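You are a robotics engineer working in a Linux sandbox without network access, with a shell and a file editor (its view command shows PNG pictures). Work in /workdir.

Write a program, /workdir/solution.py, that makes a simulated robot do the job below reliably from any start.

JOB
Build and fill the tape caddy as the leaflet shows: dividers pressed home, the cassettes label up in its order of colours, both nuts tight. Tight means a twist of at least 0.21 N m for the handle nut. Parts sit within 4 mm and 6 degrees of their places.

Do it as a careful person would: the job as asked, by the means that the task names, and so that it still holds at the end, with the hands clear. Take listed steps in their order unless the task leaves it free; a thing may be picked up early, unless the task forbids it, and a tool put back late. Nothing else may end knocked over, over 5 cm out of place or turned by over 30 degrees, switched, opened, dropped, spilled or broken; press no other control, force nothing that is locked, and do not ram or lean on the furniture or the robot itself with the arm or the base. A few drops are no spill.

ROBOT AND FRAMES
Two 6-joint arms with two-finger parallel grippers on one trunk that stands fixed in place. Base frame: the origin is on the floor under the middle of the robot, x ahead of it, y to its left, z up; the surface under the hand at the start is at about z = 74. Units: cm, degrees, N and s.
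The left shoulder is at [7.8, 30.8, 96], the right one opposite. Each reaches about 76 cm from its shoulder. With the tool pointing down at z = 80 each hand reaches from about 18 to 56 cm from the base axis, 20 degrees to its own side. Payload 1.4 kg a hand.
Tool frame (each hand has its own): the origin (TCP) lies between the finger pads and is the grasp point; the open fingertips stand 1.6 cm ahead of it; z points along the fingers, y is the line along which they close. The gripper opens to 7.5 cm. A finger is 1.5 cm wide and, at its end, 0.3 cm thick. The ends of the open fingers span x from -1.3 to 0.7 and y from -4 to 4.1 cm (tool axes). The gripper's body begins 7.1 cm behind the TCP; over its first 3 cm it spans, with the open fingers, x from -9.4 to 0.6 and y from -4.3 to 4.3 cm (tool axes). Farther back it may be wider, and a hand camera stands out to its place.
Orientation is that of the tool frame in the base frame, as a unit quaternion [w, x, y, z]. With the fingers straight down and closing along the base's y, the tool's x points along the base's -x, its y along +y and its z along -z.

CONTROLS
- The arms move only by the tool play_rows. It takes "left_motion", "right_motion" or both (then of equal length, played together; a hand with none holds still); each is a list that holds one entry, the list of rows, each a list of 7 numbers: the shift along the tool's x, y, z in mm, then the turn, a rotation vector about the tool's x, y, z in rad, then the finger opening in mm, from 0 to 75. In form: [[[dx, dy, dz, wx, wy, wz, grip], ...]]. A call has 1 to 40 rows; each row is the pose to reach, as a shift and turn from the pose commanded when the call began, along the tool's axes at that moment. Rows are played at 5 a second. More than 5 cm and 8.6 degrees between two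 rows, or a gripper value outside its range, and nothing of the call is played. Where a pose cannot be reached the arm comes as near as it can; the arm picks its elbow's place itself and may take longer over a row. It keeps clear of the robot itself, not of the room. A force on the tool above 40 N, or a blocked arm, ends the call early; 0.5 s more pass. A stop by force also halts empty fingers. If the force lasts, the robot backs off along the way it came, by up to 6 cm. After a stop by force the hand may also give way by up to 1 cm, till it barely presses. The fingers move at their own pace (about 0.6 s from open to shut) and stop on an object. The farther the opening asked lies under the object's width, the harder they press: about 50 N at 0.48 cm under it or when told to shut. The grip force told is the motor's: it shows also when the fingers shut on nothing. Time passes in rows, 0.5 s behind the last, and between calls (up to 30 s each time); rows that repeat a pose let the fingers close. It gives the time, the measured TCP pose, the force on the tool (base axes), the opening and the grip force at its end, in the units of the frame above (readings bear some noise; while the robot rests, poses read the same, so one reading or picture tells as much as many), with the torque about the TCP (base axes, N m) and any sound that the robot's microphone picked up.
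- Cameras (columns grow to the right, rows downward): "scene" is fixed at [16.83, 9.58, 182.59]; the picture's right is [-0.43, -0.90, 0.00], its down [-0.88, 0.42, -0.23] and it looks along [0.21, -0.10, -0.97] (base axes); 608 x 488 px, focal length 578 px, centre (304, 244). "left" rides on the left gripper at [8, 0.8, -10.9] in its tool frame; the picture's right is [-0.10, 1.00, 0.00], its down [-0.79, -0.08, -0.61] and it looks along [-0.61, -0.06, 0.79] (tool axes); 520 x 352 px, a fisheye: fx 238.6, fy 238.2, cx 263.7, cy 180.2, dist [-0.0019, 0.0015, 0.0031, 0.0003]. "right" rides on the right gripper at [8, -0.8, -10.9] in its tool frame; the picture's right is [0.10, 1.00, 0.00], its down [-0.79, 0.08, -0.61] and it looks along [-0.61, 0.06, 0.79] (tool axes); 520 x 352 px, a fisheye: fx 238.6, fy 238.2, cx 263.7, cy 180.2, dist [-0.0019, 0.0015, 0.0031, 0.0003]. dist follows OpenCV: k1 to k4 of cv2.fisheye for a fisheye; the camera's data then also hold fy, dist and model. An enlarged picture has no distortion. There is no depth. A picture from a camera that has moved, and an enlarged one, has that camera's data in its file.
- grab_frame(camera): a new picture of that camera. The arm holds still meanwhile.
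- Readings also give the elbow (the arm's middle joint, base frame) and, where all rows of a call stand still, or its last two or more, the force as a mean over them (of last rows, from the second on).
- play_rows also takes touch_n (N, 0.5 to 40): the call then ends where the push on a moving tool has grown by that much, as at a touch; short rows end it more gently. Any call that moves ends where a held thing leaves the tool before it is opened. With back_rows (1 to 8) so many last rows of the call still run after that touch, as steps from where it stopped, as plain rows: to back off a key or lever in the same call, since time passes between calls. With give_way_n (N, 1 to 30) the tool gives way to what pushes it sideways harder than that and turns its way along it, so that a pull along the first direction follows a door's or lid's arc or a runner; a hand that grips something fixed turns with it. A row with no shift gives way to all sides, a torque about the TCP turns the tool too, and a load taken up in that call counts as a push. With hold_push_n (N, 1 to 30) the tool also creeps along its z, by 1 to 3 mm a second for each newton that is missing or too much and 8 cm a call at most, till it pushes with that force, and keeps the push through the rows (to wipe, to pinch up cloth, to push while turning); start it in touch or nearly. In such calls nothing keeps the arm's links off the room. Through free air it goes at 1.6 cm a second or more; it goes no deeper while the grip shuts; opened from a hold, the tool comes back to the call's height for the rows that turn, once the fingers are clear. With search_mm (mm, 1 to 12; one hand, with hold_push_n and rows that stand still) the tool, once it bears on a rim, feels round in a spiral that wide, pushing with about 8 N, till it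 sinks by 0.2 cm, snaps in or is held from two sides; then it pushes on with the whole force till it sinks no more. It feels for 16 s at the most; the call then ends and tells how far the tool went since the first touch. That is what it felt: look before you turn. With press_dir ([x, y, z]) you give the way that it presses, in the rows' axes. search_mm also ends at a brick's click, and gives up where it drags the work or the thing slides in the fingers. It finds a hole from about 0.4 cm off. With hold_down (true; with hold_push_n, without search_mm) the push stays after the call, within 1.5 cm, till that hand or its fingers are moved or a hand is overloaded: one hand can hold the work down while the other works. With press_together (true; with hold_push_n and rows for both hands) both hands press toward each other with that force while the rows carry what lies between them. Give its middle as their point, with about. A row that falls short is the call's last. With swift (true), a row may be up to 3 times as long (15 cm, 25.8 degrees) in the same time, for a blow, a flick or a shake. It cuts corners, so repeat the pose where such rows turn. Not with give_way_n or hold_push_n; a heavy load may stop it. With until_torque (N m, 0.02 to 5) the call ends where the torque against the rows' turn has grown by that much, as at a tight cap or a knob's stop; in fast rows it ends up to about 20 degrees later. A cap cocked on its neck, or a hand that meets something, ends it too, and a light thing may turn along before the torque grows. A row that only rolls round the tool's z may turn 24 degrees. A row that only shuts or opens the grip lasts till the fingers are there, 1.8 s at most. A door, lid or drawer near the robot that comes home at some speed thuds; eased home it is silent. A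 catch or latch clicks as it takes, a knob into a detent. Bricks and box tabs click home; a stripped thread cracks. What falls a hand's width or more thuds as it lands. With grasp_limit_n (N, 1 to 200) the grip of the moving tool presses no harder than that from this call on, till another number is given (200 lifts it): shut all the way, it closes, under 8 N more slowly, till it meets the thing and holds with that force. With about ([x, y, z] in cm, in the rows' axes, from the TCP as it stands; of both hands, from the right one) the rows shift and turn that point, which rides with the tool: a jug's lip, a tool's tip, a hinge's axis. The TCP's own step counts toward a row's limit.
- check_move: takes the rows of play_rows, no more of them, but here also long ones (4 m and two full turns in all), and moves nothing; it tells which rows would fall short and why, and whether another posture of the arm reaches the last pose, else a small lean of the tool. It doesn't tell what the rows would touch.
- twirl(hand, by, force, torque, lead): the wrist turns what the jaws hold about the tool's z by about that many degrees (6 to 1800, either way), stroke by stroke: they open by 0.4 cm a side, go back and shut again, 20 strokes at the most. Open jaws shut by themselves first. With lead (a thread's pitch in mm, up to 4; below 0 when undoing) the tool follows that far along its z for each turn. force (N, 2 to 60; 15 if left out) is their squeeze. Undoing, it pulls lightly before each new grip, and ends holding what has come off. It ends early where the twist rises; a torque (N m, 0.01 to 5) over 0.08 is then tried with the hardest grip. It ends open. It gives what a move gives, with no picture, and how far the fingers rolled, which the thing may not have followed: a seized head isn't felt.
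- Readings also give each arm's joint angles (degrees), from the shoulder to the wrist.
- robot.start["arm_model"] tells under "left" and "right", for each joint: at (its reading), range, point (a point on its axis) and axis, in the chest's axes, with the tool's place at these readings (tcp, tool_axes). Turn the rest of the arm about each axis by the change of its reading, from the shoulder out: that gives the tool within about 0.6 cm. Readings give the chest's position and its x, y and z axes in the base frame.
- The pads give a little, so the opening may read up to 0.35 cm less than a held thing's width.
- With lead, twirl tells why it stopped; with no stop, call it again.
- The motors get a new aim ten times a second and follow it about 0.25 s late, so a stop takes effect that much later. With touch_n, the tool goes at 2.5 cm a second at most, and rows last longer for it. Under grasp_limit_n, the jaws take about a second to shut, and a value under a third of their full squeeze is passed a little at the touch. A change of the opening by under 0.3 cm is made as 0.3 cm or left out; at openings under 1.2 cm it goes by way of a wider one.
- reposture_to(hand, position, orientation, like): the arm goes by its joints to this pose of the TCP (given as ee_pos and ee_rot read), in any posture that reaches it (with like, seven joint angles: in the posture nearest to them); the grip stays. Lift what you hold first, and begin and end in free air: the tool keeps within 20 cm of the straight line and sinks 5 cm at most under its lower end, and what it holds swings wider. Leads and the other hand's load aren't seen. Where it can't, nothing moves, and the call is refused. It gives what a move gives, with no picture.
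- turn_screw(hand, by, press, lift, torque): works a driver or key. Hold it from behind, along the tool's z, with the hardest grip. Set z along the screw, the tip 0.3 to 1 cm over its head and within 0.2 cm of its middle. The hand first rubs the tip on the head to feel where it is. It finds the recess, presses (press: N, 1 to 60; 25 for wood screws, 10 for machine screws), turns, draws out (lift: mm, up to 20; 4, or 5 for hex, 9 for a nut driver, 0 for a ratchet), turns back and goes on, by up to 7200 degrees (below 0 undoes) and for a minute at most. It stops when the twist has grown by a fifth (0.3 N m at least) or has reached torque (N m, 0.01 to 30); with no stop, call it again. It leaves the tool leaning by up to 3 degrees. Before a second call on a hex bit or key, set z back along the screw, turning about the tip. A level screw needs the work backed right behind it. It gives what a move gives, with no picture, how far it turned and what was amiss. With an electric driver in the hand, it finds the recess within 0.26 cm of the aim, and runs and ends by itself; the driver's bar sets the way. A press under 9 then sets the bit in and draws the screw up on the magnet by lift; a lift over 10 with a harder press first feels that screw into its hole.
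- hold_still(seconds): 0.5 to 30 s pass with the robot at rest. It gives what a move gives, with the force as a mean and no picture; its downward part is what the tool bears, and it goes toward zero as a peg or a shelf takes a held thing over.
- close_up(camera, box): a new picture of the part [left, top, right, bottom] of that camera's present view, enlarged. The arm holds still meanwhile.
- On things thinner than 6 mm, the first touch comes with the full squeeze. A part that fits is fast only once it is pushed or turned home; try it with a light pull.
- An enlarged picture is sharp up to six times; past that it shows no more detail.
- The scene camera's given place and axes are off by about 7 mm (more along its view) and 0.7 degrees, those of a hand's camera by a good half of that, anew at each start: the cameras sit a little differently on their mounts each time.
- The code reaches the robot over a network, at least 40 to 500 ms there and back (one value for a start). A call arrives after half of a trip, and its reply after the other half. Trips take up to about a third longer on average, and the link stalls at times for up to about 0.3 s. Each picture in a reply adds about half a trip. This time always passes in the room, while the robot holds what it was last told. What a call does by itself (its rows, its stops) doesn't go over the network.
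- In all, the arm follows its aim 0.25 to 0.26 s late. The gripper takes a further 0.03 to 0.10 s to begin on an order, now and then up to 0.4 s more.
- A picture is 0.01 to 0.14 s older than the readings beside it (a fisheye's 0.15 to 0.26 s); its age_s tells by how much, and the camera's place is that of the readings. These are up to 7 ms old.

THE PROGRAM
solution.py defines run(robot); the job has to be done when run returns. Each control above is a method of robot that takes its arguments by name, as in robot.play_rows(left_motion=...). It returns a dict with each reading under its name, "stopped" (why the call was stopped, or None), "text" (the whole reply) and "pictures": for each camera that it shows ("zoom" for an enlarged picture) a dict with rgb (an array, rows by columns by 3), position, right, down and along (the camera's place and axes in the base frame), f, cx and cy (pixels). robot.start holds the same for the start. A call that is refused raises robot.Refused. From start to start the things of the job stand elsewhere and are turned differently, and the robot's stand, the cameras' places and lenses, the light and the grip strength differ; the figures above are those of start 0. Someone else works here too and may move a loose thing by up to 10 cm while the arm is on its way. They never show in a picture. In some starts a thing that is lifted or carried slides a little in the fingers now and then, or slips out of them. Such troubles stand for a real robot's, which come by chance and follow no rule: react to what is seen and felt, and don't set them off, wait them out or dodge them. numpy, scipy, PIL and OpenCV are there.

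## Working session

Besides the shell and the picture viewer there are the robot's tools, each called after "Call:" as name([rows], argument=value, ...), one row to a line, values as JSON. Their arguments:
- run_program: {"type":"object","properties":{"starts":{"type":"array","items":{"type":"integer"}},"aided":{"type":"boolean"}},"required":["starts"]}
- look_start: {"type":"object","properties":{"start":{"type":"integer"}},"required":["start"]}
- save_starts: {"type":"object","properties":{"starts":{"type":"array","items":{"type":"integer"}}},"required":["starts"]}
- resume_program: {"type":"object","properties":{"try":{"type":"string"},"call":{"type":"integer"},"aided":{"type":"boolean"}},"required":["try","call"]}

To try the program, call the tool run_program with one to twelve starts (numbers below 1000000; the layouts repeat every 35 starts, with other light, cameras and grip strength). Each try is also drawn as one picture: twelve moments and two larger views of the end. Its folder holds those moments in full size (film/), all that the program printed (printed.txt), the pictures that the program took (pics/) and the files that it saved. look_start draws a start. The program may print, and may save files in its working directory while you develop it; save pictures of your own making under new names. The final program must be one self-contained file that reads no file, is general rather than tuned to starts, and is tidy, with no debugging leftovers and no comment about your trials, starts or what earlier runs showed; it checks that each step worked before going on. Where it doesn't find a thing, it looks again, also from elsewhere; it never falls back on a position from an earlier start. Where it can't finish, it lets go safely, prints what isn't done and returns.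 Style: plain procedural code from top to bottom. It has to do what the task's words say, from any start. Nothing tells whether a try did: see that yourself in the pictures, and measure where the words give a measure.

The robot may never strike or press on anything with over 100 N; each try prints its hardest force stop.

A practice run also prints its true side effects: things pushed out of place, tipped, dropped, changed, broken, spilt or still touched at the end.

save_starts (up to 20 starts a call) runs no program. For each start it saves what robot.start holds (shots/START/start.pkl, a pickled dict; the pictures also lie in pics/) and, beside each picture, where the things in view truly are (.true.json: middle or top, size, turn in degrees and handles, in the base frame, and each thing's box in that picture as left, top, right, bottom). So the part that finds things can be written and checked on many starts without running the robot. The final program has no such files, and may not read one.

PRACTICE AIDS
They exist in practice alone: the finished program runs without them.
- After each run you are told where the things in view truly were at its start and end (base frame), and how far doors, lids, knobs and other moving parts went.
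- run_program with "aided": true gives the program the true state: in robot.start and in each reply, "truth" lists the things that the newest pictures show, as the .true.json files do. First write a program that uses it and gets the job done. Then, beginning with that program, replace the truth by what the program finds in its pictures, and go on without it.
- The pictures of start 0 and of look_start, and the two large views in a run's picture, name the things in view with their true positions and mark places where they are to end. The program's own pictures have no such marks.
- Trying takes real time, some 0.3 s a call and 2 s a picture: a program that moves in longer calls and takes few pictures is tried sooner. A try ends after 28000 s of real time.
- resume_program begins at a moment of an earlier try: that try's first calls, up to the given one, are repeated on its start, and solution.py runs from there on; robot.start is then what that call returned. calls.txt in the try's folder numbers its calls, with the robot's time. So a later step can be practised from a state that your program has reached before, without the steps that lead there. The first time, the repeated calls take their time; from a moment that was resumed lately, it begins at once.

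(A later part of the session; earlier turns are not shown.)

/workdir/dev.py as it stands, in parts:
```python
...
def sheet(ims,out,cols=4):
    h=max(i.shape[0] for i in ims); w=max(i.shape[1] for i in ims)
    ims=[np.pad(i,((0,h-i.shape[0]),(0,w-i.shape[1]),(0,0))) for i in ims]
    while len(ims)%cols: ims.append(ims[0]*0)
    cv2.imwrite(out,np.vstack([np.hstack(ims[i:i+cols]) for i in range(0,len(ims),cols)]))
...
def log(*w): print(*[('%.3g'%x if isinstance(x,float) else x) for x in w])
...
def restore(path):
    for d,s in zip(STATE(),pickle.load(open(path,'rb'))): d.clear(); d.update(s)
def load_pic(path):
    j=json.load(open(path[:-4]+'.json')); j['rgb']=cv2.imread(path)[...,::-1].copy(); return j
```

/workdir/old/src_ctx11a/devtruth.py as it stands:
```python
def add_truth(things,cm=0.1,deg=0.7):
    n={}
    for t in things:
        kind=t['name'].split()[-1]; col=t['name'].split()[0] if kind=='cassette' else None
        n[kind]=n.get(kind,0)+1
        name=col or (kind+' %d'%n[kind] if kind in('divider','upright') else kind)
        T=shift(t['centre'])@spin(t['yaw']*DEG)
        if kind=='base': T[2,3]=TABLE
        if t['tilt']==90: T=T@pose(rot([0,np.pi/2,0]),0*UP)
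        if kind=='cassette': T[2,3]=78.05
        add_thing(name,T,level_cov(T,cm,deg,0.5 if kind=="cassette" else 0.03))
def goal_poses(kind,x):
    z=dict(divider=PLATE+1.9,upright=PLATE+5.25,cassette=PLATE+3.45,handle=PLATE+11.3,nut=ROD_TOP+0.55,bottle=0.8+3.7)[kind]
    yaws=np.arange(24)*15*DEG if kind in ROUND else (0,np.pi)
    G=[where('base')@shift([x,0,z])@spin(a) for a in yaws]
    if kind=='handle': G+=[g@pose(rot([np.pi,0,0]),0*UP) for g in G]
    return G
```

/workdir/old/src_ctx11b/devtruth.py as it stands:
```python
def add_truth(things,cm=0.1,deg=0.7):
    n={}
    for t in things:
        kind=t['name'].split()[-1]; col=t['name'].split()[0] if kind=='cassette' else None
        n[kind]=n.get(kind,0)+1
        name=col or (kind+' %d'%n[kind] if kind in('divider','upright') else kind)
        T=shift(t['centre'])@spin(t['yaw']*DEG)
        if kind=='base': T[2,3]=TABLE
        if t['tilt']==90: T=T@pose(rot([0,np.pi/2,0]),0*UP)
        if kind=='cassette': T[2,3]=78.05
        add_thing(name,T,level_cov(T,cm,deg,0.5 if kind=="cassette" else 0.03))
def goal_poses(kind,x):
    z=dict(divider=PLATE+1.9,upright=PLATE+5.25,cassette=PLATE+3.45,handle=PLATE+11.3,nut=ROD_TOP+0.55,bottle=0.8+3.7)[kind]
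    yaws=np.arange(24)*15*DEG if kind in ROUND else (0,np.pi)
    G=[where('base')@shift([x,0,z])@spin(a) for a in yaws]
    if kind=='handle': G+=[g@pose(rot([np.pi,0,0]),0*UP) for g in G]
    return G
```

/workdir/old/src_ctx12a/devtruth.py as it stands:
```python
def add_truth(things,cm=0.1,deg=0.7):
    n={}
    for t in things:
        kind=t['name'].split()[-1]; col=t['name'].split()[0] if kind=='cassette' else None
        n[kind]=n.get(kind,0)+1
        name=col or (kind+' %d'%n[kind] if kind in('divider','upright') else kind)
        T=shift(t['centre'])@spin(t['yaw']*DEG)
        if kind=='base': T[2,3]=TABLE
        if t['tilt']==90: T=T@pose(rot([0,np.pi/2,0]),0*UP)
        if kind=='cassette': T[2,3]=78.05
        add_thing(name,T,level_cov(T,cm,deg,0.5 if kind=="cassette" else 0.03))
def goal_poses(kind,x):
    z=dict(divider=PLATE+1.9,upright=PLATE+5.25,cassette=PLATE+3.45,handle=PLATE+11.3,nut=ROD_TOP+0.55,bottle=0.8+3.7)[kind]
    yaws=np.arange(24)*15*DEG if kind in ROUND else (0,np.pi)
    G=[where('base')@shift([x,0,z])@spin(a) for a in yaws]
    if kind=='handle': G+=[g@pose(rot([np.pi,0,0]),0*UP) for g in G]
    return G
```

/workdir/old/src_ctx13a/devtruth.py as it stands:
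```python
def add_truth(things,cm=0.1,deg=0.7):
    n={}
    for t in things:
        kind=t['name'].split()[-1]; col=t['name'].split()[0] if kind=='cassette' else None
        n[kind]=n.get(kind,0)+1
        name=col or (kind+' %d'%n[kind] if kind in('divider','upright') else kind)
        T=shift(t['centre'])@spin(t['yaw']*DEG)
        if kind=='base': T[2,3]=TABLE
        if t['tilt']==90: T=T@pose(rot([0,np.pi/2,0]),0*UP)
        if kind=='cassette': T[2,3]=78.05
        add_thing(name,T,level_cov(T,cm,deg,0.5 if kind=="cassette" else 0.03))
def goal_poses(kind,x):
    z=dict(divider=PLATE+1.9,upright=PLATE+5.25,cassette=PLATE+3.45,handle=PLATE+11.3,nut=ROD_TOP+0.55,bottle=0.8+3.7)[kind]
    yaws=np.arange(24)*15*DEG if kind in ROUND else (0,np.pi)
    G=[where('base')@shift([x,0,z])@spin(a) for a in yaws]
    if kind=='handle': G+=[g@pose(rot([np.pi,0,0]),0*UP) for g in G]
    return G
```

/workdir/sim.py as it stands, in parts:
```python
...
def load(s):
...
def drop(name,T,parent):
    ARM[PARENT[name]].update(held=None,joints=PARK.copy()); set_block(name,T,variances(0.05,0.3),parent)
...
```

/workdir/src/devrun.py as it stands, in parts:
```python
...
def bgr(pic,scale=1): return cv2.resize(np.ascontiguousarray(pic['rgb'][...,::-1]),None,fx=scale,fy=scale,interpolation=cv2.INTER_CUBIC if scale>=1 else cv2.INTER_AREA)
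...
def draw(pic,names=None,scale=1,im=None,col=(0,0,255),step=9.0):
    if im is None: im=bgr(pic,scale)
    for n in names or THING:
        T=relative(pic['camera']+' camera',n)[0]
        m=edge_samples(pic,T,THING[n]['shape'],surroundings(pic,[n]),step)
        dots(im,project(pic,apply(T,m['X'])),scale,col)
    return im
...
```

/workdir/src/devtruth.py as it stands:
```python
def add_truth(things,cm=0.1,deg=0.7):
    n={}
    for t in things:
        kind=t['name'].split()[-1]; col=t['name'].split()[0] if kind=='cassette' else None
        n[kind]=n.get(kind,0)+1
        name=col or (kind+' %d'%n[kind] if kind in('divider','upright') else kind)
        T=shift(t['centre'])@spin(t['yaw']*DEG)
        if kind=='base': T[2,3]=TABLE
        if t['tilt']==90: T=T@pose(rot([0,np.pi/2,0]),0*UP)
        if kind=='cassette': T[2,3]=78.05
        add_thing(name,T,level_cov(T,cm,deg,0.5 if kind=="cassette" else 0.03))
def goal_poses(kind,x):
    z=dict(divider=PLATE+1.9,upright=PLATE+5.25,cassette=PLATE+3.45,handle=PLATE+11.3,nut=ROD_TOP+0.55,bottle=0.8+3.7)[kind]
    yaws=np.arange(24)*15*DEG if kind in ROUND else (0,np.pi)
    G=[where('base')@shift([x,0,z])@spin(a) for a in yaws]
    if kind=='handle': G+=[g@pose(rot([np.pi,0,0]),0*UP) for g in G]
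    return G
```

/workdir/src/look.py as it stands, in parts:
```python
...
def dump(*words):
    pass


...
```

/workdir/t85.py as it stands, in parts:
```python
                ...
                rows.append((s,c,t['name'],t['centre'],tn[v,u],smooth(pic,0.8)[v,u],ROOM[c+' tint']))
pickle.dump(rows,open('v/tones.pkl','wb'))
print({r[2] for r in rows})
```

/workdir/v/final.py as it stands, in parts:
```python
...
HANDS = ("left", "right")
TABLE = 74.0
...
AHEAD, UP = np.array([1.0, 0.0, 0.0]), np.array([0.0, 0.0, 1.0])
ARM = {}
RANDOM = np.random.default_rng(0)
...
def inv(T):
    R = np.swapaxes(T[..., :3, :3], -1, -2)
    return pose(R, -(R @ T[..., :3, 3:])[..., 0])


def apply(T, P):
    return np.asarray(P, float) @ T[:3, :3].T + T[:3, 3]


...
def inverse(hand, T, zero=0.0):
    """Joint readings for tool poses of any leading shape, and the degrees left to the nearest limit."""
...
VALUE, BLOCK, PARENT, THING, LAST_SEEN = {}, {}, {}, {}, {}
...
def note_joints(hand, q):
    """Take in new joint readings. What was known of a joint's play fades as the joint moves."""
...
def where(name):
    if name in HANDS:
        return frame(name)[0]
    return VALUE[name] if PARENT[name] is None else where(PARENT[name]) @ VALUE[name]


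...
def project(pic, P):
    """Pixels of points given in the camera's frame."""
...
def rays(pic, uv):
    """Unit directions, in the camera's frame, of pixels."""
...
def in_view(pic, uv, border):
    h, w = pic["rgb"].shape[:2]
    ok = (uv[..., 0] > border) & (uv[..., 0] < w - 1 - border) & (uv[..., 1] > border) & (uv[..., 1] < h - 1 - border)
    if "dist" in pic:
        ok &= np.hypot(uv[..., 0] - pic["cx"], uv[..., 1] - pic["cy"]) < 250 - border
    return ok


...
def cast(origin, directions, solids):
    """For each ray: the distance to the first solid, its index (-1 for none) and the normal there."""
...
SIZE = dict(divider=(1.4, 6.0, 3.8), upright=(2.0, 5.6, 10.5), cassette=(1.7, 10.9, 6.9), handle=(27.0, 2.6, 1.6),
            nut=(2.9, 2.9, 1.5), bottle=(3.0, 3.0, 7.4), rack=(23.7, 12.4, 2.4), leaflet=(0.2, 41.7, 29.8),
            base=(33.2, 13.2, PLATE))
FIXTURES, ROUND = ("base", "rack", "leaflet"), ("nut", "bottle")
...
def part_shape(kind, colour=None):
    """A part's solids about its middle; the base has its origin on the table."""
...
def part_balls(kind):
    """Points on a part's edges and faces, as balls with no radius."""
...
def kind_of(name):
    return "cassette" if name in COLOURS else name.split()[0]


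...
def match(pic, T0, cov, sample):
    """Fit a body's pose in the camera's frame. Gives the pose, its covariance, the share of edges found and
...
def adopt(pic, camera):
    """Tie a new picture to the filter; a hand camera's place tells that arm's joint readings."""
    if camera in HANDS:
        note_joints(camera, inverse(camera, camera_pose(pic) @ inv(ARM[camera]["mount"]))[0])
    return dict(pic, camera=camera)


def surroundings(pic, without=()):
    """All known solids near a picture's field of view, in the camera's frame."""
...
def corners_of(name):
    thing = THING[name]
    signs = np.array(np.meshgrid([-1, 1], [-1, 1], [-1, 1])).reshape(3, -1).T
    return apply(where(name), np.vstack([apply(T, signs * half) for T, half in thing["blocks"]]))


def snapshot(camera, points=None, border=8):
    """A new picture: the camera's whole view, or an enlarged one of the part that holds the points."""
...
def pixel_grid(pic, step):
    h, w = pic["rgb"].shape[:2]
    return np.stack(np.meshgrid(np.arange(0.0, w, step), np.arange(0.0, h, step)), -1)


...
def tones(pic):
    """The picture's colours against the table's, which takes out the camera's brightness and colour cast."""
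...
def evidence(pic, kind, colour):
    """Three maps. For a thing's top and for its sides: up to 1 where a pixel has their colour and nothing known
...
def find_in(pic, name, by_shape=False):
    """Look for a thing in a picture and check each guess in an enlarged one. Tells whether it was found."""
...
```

```bash
cd /workdir && cp -r src old/src_ctx14a && cat > fb.py <<'E'
"""offline benchmark of the search for parts that slipped out, on the pictures of earlier tries"""
from dev import *
import dev, re, glob
def calls_of(run):
    names=[l.split()[3] if len(l.split())>3 else '' for l in open(f'runs/{run}/calls.txt') if l[0].isdigit()]
    idx=[i+1 for i,n in enumerate(names) if n in('grab_frame','close_up')]
    files=sorted((f for f in glob.glob(f'runs/{run}/pics/*.png') if not os.path.basename(f).startswith('000_')),key=lambda f:int(os.path.basename(f).split('_')[0]))
    return dict(zip(idx,files)) if len(idx)==len(files) else None
def cases():
    out=[]
    for run in sorted(os.listdir('runs')):
        if run[:3]<'034' or not os.path.exists(f'runs/{run}/rec.pkl'): continue
        L=[(int(l[1:].split()[0]),l.split('] ',1)[1]) for l in open(f'runs/{run}/log.txt') if re.match(r'\[\d+ \d+s',l)]
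        if L[0][0]>20: continue
        pics=calls_of(run)
        if pics is None: continue
        states=sorted(int(f[-8:-4]) for f in glob.glob(f'runs/{run}/state*.pkl'))
        held=None
        for k,(c,t) in enumerate(L):
            if t.startswith('gripped '): held=' '.join(t.split()[1:-2])
            if t.startswith(('put ','FITTED','DONE')): held=None
            if t.startswith('LOST ') and t[5:].strip()==held:
                name=held; held=None
                end=next((c2 for c2,t2 in L[k+1:] if t2.startswith(('PLAN '+name,'confirm %s True'%name,'FAILED'))),L[-1][0])
                st=max(s for s in states if s<=c)
                if any(t2.startswith(('RELOCATE base','DRAG')) for c2,t2 in L if st<c2<end): st=min(s for s in states if s>=c)
                out.append(dict(run=run,name=name,call=c,state=st,pics={n:f for n,f in pics.items() if c<n<=end}))
    return out
def prepare(case,call):
    restore(f"runs/{case['run']}/state{case['state']:04d}.pkl"); name=case['name']
    rec=pickle.load(open(f"runs/{case['run']}/rec.pkl",'rb'))
    for n in THING:
        if n!='rack': THING[n]['shape']=part_shape(kind_of(n),n)
    last=[r for r in rec if r[0]<=case['call'] and r[8]>0.9 and r[0]>case['call']-12] ; drop=[r for r in rec if case['call']-6<=r[0]<=case['call']][0]
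    LAST_SEEN[name]=drop[5][:3,3]*[1,1,0]+TABLE*UP
    THING.pop(name,None); PARENT[name]=None
    for h in HANDS:
        ARM[h]['held']=None
        r=[r for r in rec if r[0]<=call and r[1]==h]
        if r: note_joints(h,inverse(h,r[-1][5])[0]); ARM[h]['gap']=r[-1][8]
def camera_of(pic):
    return min(('scene',)+HANDS,key=lambda c:np.linalg.norm(where(c+' camera')[:3,3]-pic['position']))
def emulate(full,zooms):
    def snap(camera,points=None,border=8):
        if points is None: return full
        h,w=full['rgb'].shape[:2]; P=apply(inv(where(camera+' camera')),points); uv=project(full,P[P[:,2]>1])
        low,high=np.clip(uv.min(0)-border,0,[w,h]),np.clip(uv.max(0)+border,0,[w,h])
        middle,half=(low+high)/2,np.maximum((high-low)/2,w/13)
        if not((high-low).min()>4 and half.max()<(150 if camera in HANDS else 280)): return dict(full)
        for z in zooms:
            if in_view(z,project(z,P),8).all() and np.ptp(project(z,P),axis=0).max()>60: return dict(z)
        b=np.clip(np.r_[middle-half,middle+half],0,[w,h,w,h])
        d=rays(full,np.array([[b[0],middle[1]],[b[2],middle[1]],[middle[0],b[1]],[middle[0],b[3]]])); xy=d[:,:2]/np.maximum(d[:,2:],0.2)
        lo,hi=xy.min(0),xy.max(0); f=w/(hi-lo).max(); size=np.maximum(((hi-lo)*f).astype(int),16)
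        z={k:v for k,v in full.items() if k in('position','right','down','along','camera')}
        z.update(f=f,cx=-lo[0]*f,cy=-lo[1]*f,rgb=np.zeros((size[1],size[0],3),np.uint8))
        z['rgb']=cv2.remap(full['rgb'],project(full,rays(z,pixel_grid(z,1))).astype(np.float32),None,cv2.INTER_CUBIC,borderMode=cv2.BORDER_REPLICATE)
        return z
    return snap
def views(case):
    """(call, full picture, its zooms)"""
    P={n:load_pic(f) for n,f in case['pics'].items()}
    for n,f in case['pics'].items():
        if 'zoom' not in f:
            cam=f.split('_')[-1][:-4]
            yield n,cam,P[n],[dict(p,camera=cam) for m,p in P.items() if m>n and 'zoom' in case['pics'][m] and np.allclose(p['position'],P[n]['position'],atol=0.05) and all('zoom' in case['pics'].get(k,'') for k in range(n+1,m))]
if __name__=='__main__':
    C=cases(); pickle.dump(C,open('v/cases.pkl','wb'))
    for i,c in enumerate(C): print(i,c['run'],c['name'],c['call'],c['state'],sum('zoom' not in f for f in c['pics'].values()))
E
export OMP_NUM_THREADS=1 OPENBLAS_NUM_THREADS=1; python fb.py
```

```text
0 035_start35 handle 1181 1164 1
1 035_start45 upright 2 616 603 1
2 035_start45 nut 2 1288 1271 1
3 035_start53 red 819 804 2
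4 035_start53 purple 1054 1039 2
5 035_start53 purple 1076 1039 2
6 035_start53 nut 1 1548 1533 1
7 035_start53 bottle 1809 1793 1
8 036_start37 divider 4 750 638 1
9 036_start38 nut 1 1324 1308 1
10 036_start41 divider 4 163 115 1
11 036_start41 divider 4 207 115 38
12 036_start41 divider 3 855 337 1
13 036_start42 yellow 755 740 9
14 036_start42 yellow 822 740 1
15 036_start50 orange 1026 1008 6
16 036_start51 divider 2 63 47 1
17 036_start51 green 695 678 1
18 036_start52 divider 2 304 254 4
19 036_start52 orange 1028 1011 3
20 039_start73 divider 2 416 388 1
21 039_start73 handle 1149 1134 1
22 039_start75 bottle 1804 1783 1
23 040_start107 divider 2 460 441 1
24 040_start107 upright 1 767 747 5
25 040_start81 green 1388 1372 1
26 040_start81 handle 1844 1825 1
27 040_start84 divider 1 376 329 1
28 040_start84 orange 1139 1122 18
29 040_start84 nut 1 1484 1470 1
30 040_start84 bottle 1978 1959 1
31 040_start85 divider 5 240 221 1
32 040_start85 upright 1 607 589 1
33 040_start88 divider 4 274 196 1
34 040_start88 divider 2 421 403 1
35 040_start88 bottle 1859 1843 1
36 041_start108 divider 2 462 445 1
37 041_start108 nut 1 1403 1384 1
38 041_start109 divider 1 310 293 1
39 041_start109 nut 1 1490 1472 1
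40 041_start111 upright 1 614 566 2
41 041_start114 divider 1 258 211 6
42 041_start116 divider 2 410 391 1
43 041_start116 nut 2 1537 1521 1
44 041_start118 divider 3 168 121 1
45 041_start118 divider 3 229 121 21
46 041_start119 divider 6 316 239 24
```

```bash
cd /workdir && cat > fb1.py <<'E'
from fb import *
tag=sys.argv[1]; part=int(sys.argv[2]); only=[int(a) for a in sys.argv[3:]]
C=pickle.load(open('v/cases.pkl','rb')); out={}
VERB=os.environ.get('V')
if not VERB: dev.log=lambda *w:None
for i,c in enumerate(C):
    if (only and i not in only) or (part<2 and i%2!=part): continue
    for k,(n,cam,pic,zooms) in enumerate(views(c)):
        if k>=7: break
        prepare(c,n); full=adopt(pic,cam); dev.snapshot=emulate(full,zooms)
        dev.RANDOM.bit_generator.state=np.random.default_rng(int(os.environ.get('SEED',0))).bit_generator.state
        t=time.time()
        if VERB: print('--',i,n,cam)
        if 'rough' in dev.__dict__: dev.rough(full)
        ok=find_in(full,c['name']); t=time.time()-t
        im=None
        if ok:
            z=dev.snapshot(cam,corners_of(c['name']),25); im=draw(z,[c['name']],step=12.0)
            uv=project(z,apply(inv(where(cam+' camera')),corners_of(c['name']))); m=(uv.min(0)+uv.max(0))/2; h=int(np.ptp(uv,axis=0).max()*0.8)+5
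            im=cv2.resize(cv2.getRectSubPix(im,(2*h,2*h),tuple(map(float,np.clip(m,0,np.array(im.shape[1::-1])-1)))),(200,200),interpolation=cv2.INTER_AREA)
            cv2.putText(im,'%d/%d %s'%(i,n,cam),(2,12),0,0.45,(255,0,255),1)
        out[i,n]=(cam,where(c['name']) if ok else None,im,t)
pickle.dump(out,open(f'v/fb_{tag}_{part}.pkl','wb'))
E
cat > fb2.py <<'E'
from fb import *
tag=sys.argv[1]; C=pickle.load(open('v/cases.pkl','rb')); R={}
for f in glob.glob(f'v/fb_{tag}_?.pkl'): R.update(pickle.load(open(f,'rb')))
REF=pickle.load(open('v/fb_ref.pkl','rb')) if os.path.exists('v/fb_ref.pkl') else {}
def dist(kind,A,B):
    from scipy.spatial import cKDTree
    P=part_balls(kind)[:,:3]
    if kind in ROUND: P=np.array([[0,0,z] for z in (-1,1)])*max(SIZE[kind][2]/2,1.4)
    else: P=np.array(np.meshgrid([-1,1],[-1,1],[-1,1])).reshape(3,-1).T*np.array(SIZE[kind])/2
    return cKDTree(apply(A,P)).query(apply(B,P))[0].max()
tot=dict(good=0,near=0,bad=0,none=0)
for i,c in enumerate(C):
    keys=sorted(k for k in R if k[0]==i)
    if not keys: continue
    s=''
    for k in keys:
        cam,T,im,t=R[k]
        if T is None: s+=' %d%s:-'%(k[1],cam[0]); tot['none']+=1
        elif i in REF: d=dist(kind_of(c['name']),T,REF[i]); s+=' %d%s:%.1f'%(k[1],cam[0],d); tot['good' if d<0.6 else 'near' if d<1.5 else 'bad']+=1
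        else: s+=' %d%s:%s'%(k[1],cam[0],T[:3,3].round(1))
    print(i,c['name'],s)
print(tot,'time %.1f'%np.mean([v[3] for v in R.values()]))
sheet([R[k][2] for k in sorted(R) if R[k][2] is not None],'v/m.jpg',9)
E
export OMP_NUM_THREADS=1 OPENBLAS_NUM_THREADS=1; (python fb1.py a 0 & python fb1.py a 1; wait) 2>&1 | tail; python fb2.py a
```

```text
0 handle  1184r:[33.4 -6.5 74.8]
1 upright 2  619r:[ 29.9 -47.1  79.2]
2 nut 2  1291l:[57.2 31.5 74.8]
3 red  822l:[41.3 50.1 78. ] 828l:[41.2 50.1 78. ]
4 purple  1057l:- 1059l:[40.2 53.5 78.1]
5 purple  1079l:- 1081l:[40.2 53.4 78. ]
6 nut 1  1551l:[64.2 16.8 74.7]
7 bottle  1812r:[ 54.3 -18.6  77.7]
8 divider 4  753r:[ 48.9 -16.8  74.7]
9 nut 1  1327l:[67.1  4.3 74.7]
10 divider 4  166r:[ 34.5 -42.3  77. ]
11 divider 4  210r:[48.3 -1.2 78. ] 213l:- 214s:- 217l:- 220r:- 224s:- 226l:-
12 divider 3  858l:[34.1  3.8 74.7]
13 yellow  758l:- 760l:[39.8 39.9 77.5] 764s:- 768l:- 770l:- 773s:- 779l:-
14 yellow  825l:[39.9 39.  79.1]
15 orange  1029l:- 1031l:- 1034s:- 1037l:- 1040l:- 1043s:-
16 divider 2  66r:[ 50.5 -28.4  74.7]
17 green  698l:[44.3 26.7 79.1]
18 divider 2  308l:- 312r:- 313s:- 316r:[48.6  1.2 77.9]
19 orange  1031l:- 1033l:- 1035s:-
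20 divider 2  419r:[49.2 -7.4 78.1]
21 handle  1153r:[35.8 -0.9 74.8]
22 bottle  1807r:[ 66.4 -31.4  77.7]
23 divider 2  463r:[43.8 -9.8 74.7]
24 upright 1  770r:- 777l:- 780s:- 785l:[ 72.3 -10.   75. ] 789r:[72.2 -9.8 75. ]
25 green  1391l:[43.9 42.1 79.2]
26 handle  1847l:[62.  46.4 74.8]
27 divider 1  379r:[ 36.5 -23.8  75.9]
28 orange  1142l:- 1144l:- 1146s:- 1149l:- 1151l:- 1154s:- 1160l:-
29 nut 1  1487l:[47.3 23.  74.7]
30 bottle  1981r:[ 67.6 -47.2  75.5]
31 divider 5  243r:[ 41.5 -12.6  74.7]
32 upright 1  610r:[ 57.6 -38.   75. ]
33 divider 4  277l:[37.3 20.8 75.9]
34 divider 2  424r:[ 65.  -36.   74.7]
35 bottle  1862r:[ 55.7 -17.7  77.7]
36 divider 2  465r:[ 62.8 -16.7  74.7]
37 nut 1  1406r:[ 61.5 -19.6  74.7]
38 divider 1  313r:[ 49.1 -53.1  75.8]
39 nut 1  1493r:[32.8 -8.2 74.7]
40 upright 1  618l:- 621r:[47.8 13.9 81.2]
41 divider 1  262l:- 264r:- 265s:- 267r:- 270l:- 274s:-
42 divider 2  413r:[ 50.2 -21.8  74.7]
43 nut 2  1540l:[53.9 65.2 74.7]
44 divider 3  171r:[ 33.7 -43.4  74.7]
45 divider 3  232l:- 234r:- 235s:- 237r:- 240l:- 247s:- 249l:[35.4  5.8 78.2]
46 divider 6  319r:- 322l:- 323s:[48.  -8.3 79. ] 328l:- 331r:- 334s:[47.8 -8.3 79. ] 339l:-
{'good': 0, 'near': 0, 'bad': 0, 'none': 54} time 1.5
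```

```bash
cd /workdir && cat > fb3.py <<'E'
from fb import *
C=pickle.load(open('v/cases.pkl','rb')); ims=[]; K=int(os.environ.get('K',4)); MAP=os.environ.get('MAP')
for i in map(int,sys.argv[1:]):
    c=C[i]
    row=[]
    for k,(n,cam,pic,zooms) in enumerate(views(c)):
        if k>=K: break
        prepare(c,n); full=adopt(pic,cam)
        if 'rough' in dev.__dict__: dev.rough(full)
        m=project(full,apply(inv(where(cam+' camera')),LAST_SEEN[c['name']]+4*UP)); h=70 if cam=='scene' else 110
        crop=lambda im:cv2.resize(cv2.getRectSubPix(im,(2*h,2*h),tuple(map(float,m))),(300,300),interpolation=cv2.INTER_CUBIC)
        im=crop(bgr(full)); cv2.putText(im,'%d/%d %s %s'%(i,n,cam,c['name']),(2,12),0,0.45,(255,0,255),1); row.append(im)
        if MAP:
            e=evidence(full,kind_of(c['name']),c['name'])[1:-1,1:-1]
            for j in range(int(MAP)):
                v=e[...,j]; row.append(crop(np.clip(np.stack([-v,v,v],-1)*255,0,255).astype(np.uint8)))
    w=K*(1+int(MAP or 0)); ims+=row+[row[0]*0]*(w-len(row))
sheet(ims,'v/m.jpg',int(os.environ.get('COLS',w)))
E
K=3 COLS=6 python fb3.py 4 5 11 13 15 18 19 24 28 40 20 14
```

```text
(no output)
```

View /workdir/v/m.jpg

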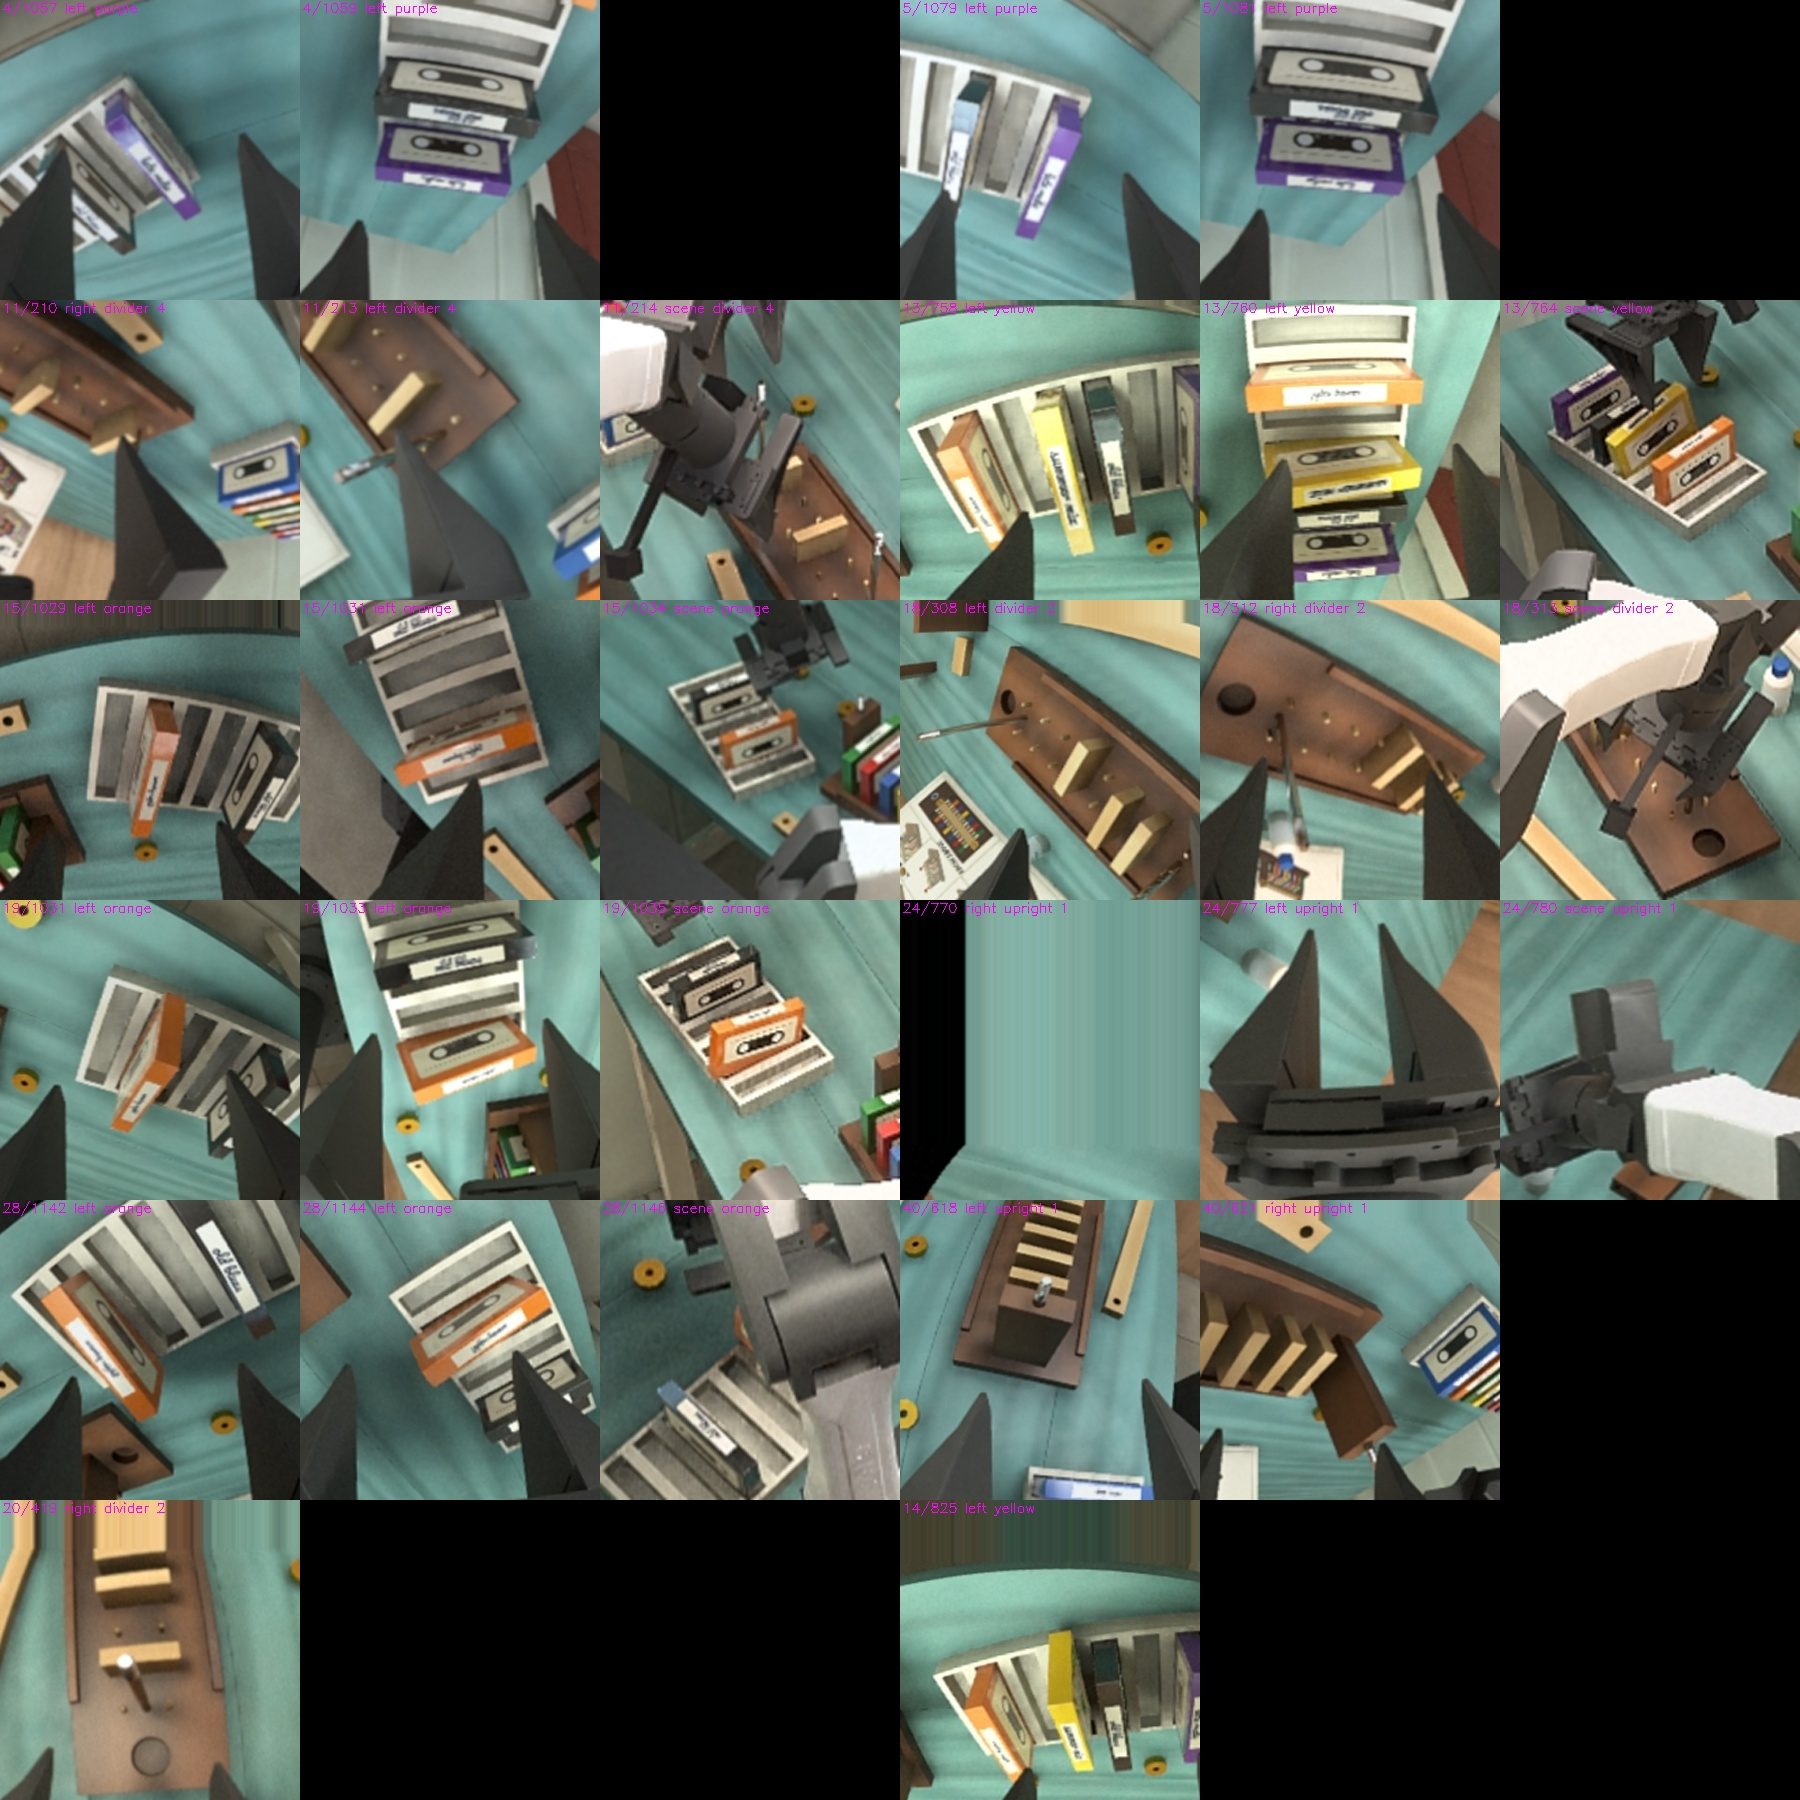

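```bash
cd /workdir && K=2 MAP=2 python fb3.py 18 41 45 46 19 28
```

```text
(no output)
```

View /workdir/v/m.jpg

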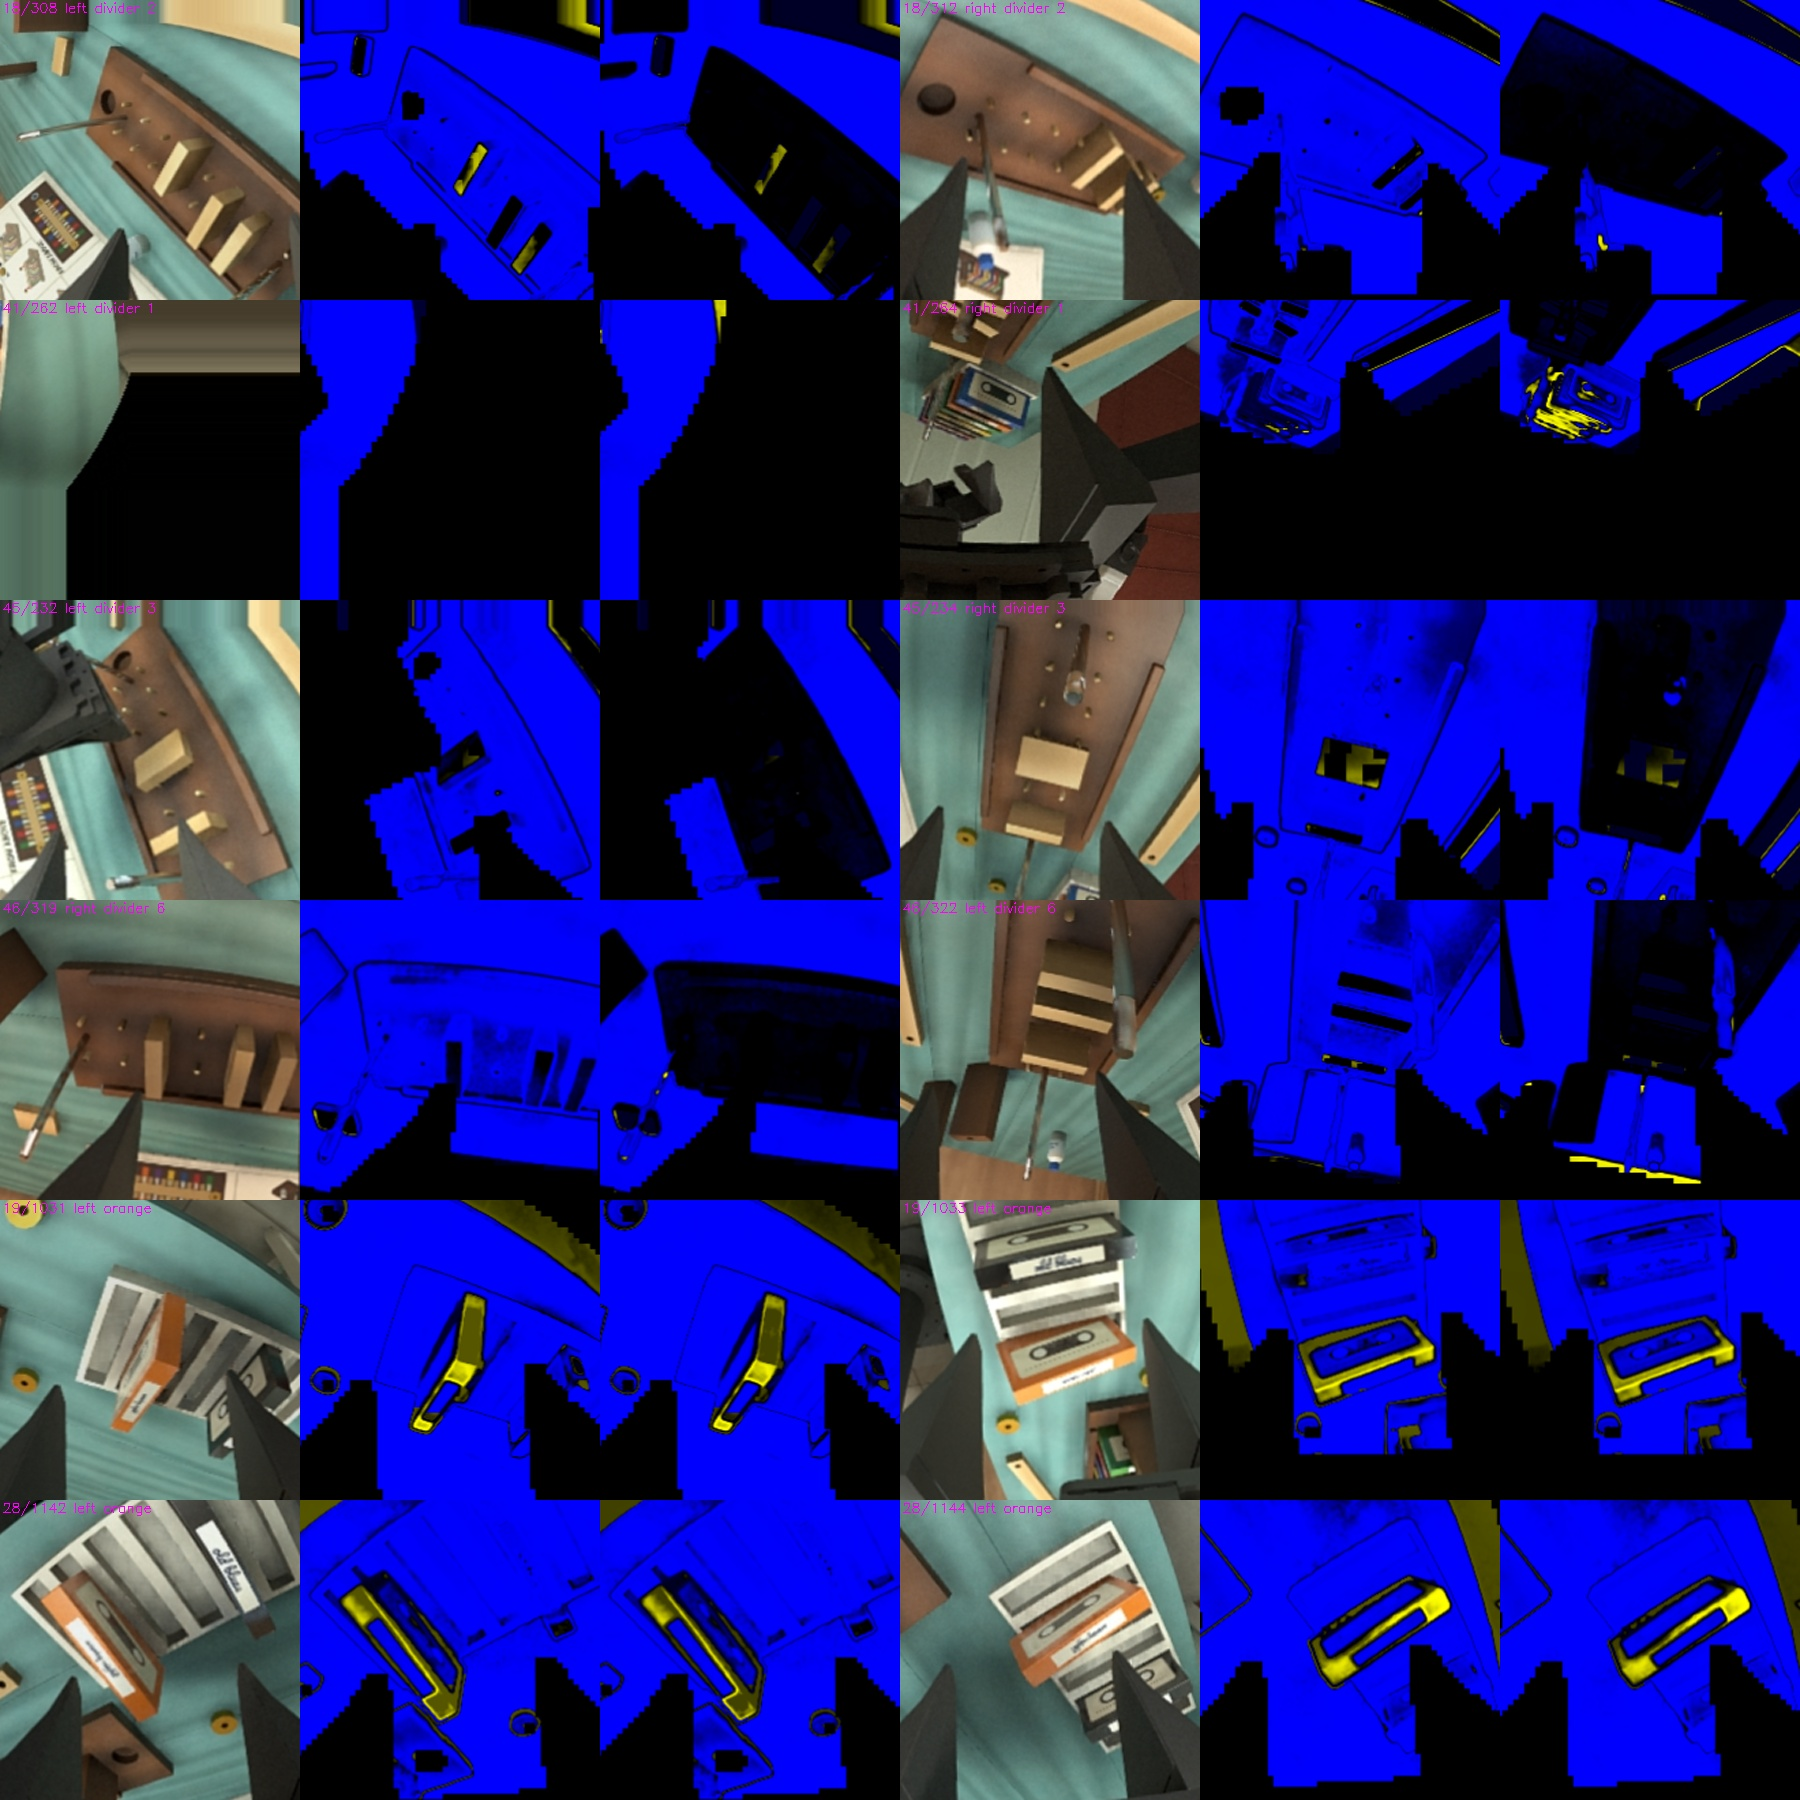

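```bash
cd /workdir && cat > fb4.py <<'E'
from fb import *
C=pickle.load(open('v/cases.pkl','rb')); S={}
for i,c in enumerate(C):
    for k,(n,cam,pic,zooms) in enumerate(views(c)):
        if k>=6: break
        prepare(c,n); full=adopt(pic,cam); grid=pixel_grid(full,2); solids=surroundings(full)
        depth,index,normal=cast(0*UP,rays(full,grid).reshape(-1,3),solids)
        paints=np.array([s['paint'] if s['reach']>2 else '' for _,s in solids]+['table'])[index].reshape(grid.shape[:2]); upw=(normal@full['up']).reshape(grid.shape[:2])
        t=tones(full)[::2,::2]
        for p in('pale','brown'):
            for side,m in(('top',upw>0.9),('side',abs(upw)<0.1)):
                mask=cv2.erode(((paints==p)&m&in_view(full,grid,6)).astype(np.uint8),np.ones((3,3)))>0
                if mask.sum()>10:
                    v=t[mask]; S.setdefault((p,side),[]).append(v[np.random.randint(len(v),size=60)])
pickle.dump(S,open('v/tones.pkl','wb'))
im=np.full((600,1800,3),255,np.uint8)
col={('pale','top'):(0,200,255),('pale','side'):(0,160,0),('brown','top'):(0,0,220),('brown','side'):(200,0,0)}
pts=[]
for k,v in S.items():
    v=np.vstack(v); print(k,len(v),np.percentile(v,[3,16,50,84,97],axis=0).T.round(2).tolist())
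    pts+=[(p,col[k]) for p in v[np.random.randint(len(v),size=3000)]]
import random; random.shuffle(pts)
for p,c in pts:
    cv2.circle(im,(int(p[0]*600),int(-p[1]*600+100)),1,c,-1)
    cv2.circle(im,(int(p[0]*600+600),int(-p[2]*200+150)),1,c,-1)
    cv2.circle(im,(int(p[1]*600+1700),int(-p[2]*200+150)),1,c,-1)
for x in np.arange(0,1,.1): cv2.putText(im,'%.1f'%x,(int(x*600),590),0,.4,(0,0,0)); cv2.putText(im,'%.1f'%x,(int(x*600+600),590),0,.4,(0,0,0)); cv2.putText(im,'%.1f'%(-x),(int(-x*600+1700),575),0,.4,(0,0,0)); cv2.putText(im,'%.1f'%(-x),(0,int(x*600+100)),0,.4,(0,0,0))
for y in np.arange(-2,1,.5): cv2.putText(im,'%.1f'%y,(600,int(-y*200+150)),0,.4,(0,0,0))
cv2.imwrite('v/m.jpg',im)
E
python fb4.py
```

```text
('brown', 'top') 5220 [[0.42, 0.48, 0.55, 0.61, 0.66], [-0.33, -0.26, -0.18, -0.1, -0.05], [-1.16, -0.82, -0.56, -0.36, -0.18]]
('brown', 'side') 4560 [[0.22, 0.37, 0.51, 0.6, 0.67], [-0.4, -0.32, -0.24, -0.15, -0.07], [-1.55, -1.29, -1.08, -0.85, -0.64]]
('pale', 'top') 4320 [[0.37, 0.42, 0.45, 0.48, 0.5], [-0.34, -0.31, -0.28, -0.24, -0.21], [-0.24, 0.03, 0.22, 0.3, 0.38]]
('pale', 'side') 3240 [[0.33, 0.42, 0.5, 0.56, 0.63], [-0.5, -0.43, -0.34, -0.28, -0.23], [-1.41, -1.08, -0.73, -0.43, 0.02]]
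```

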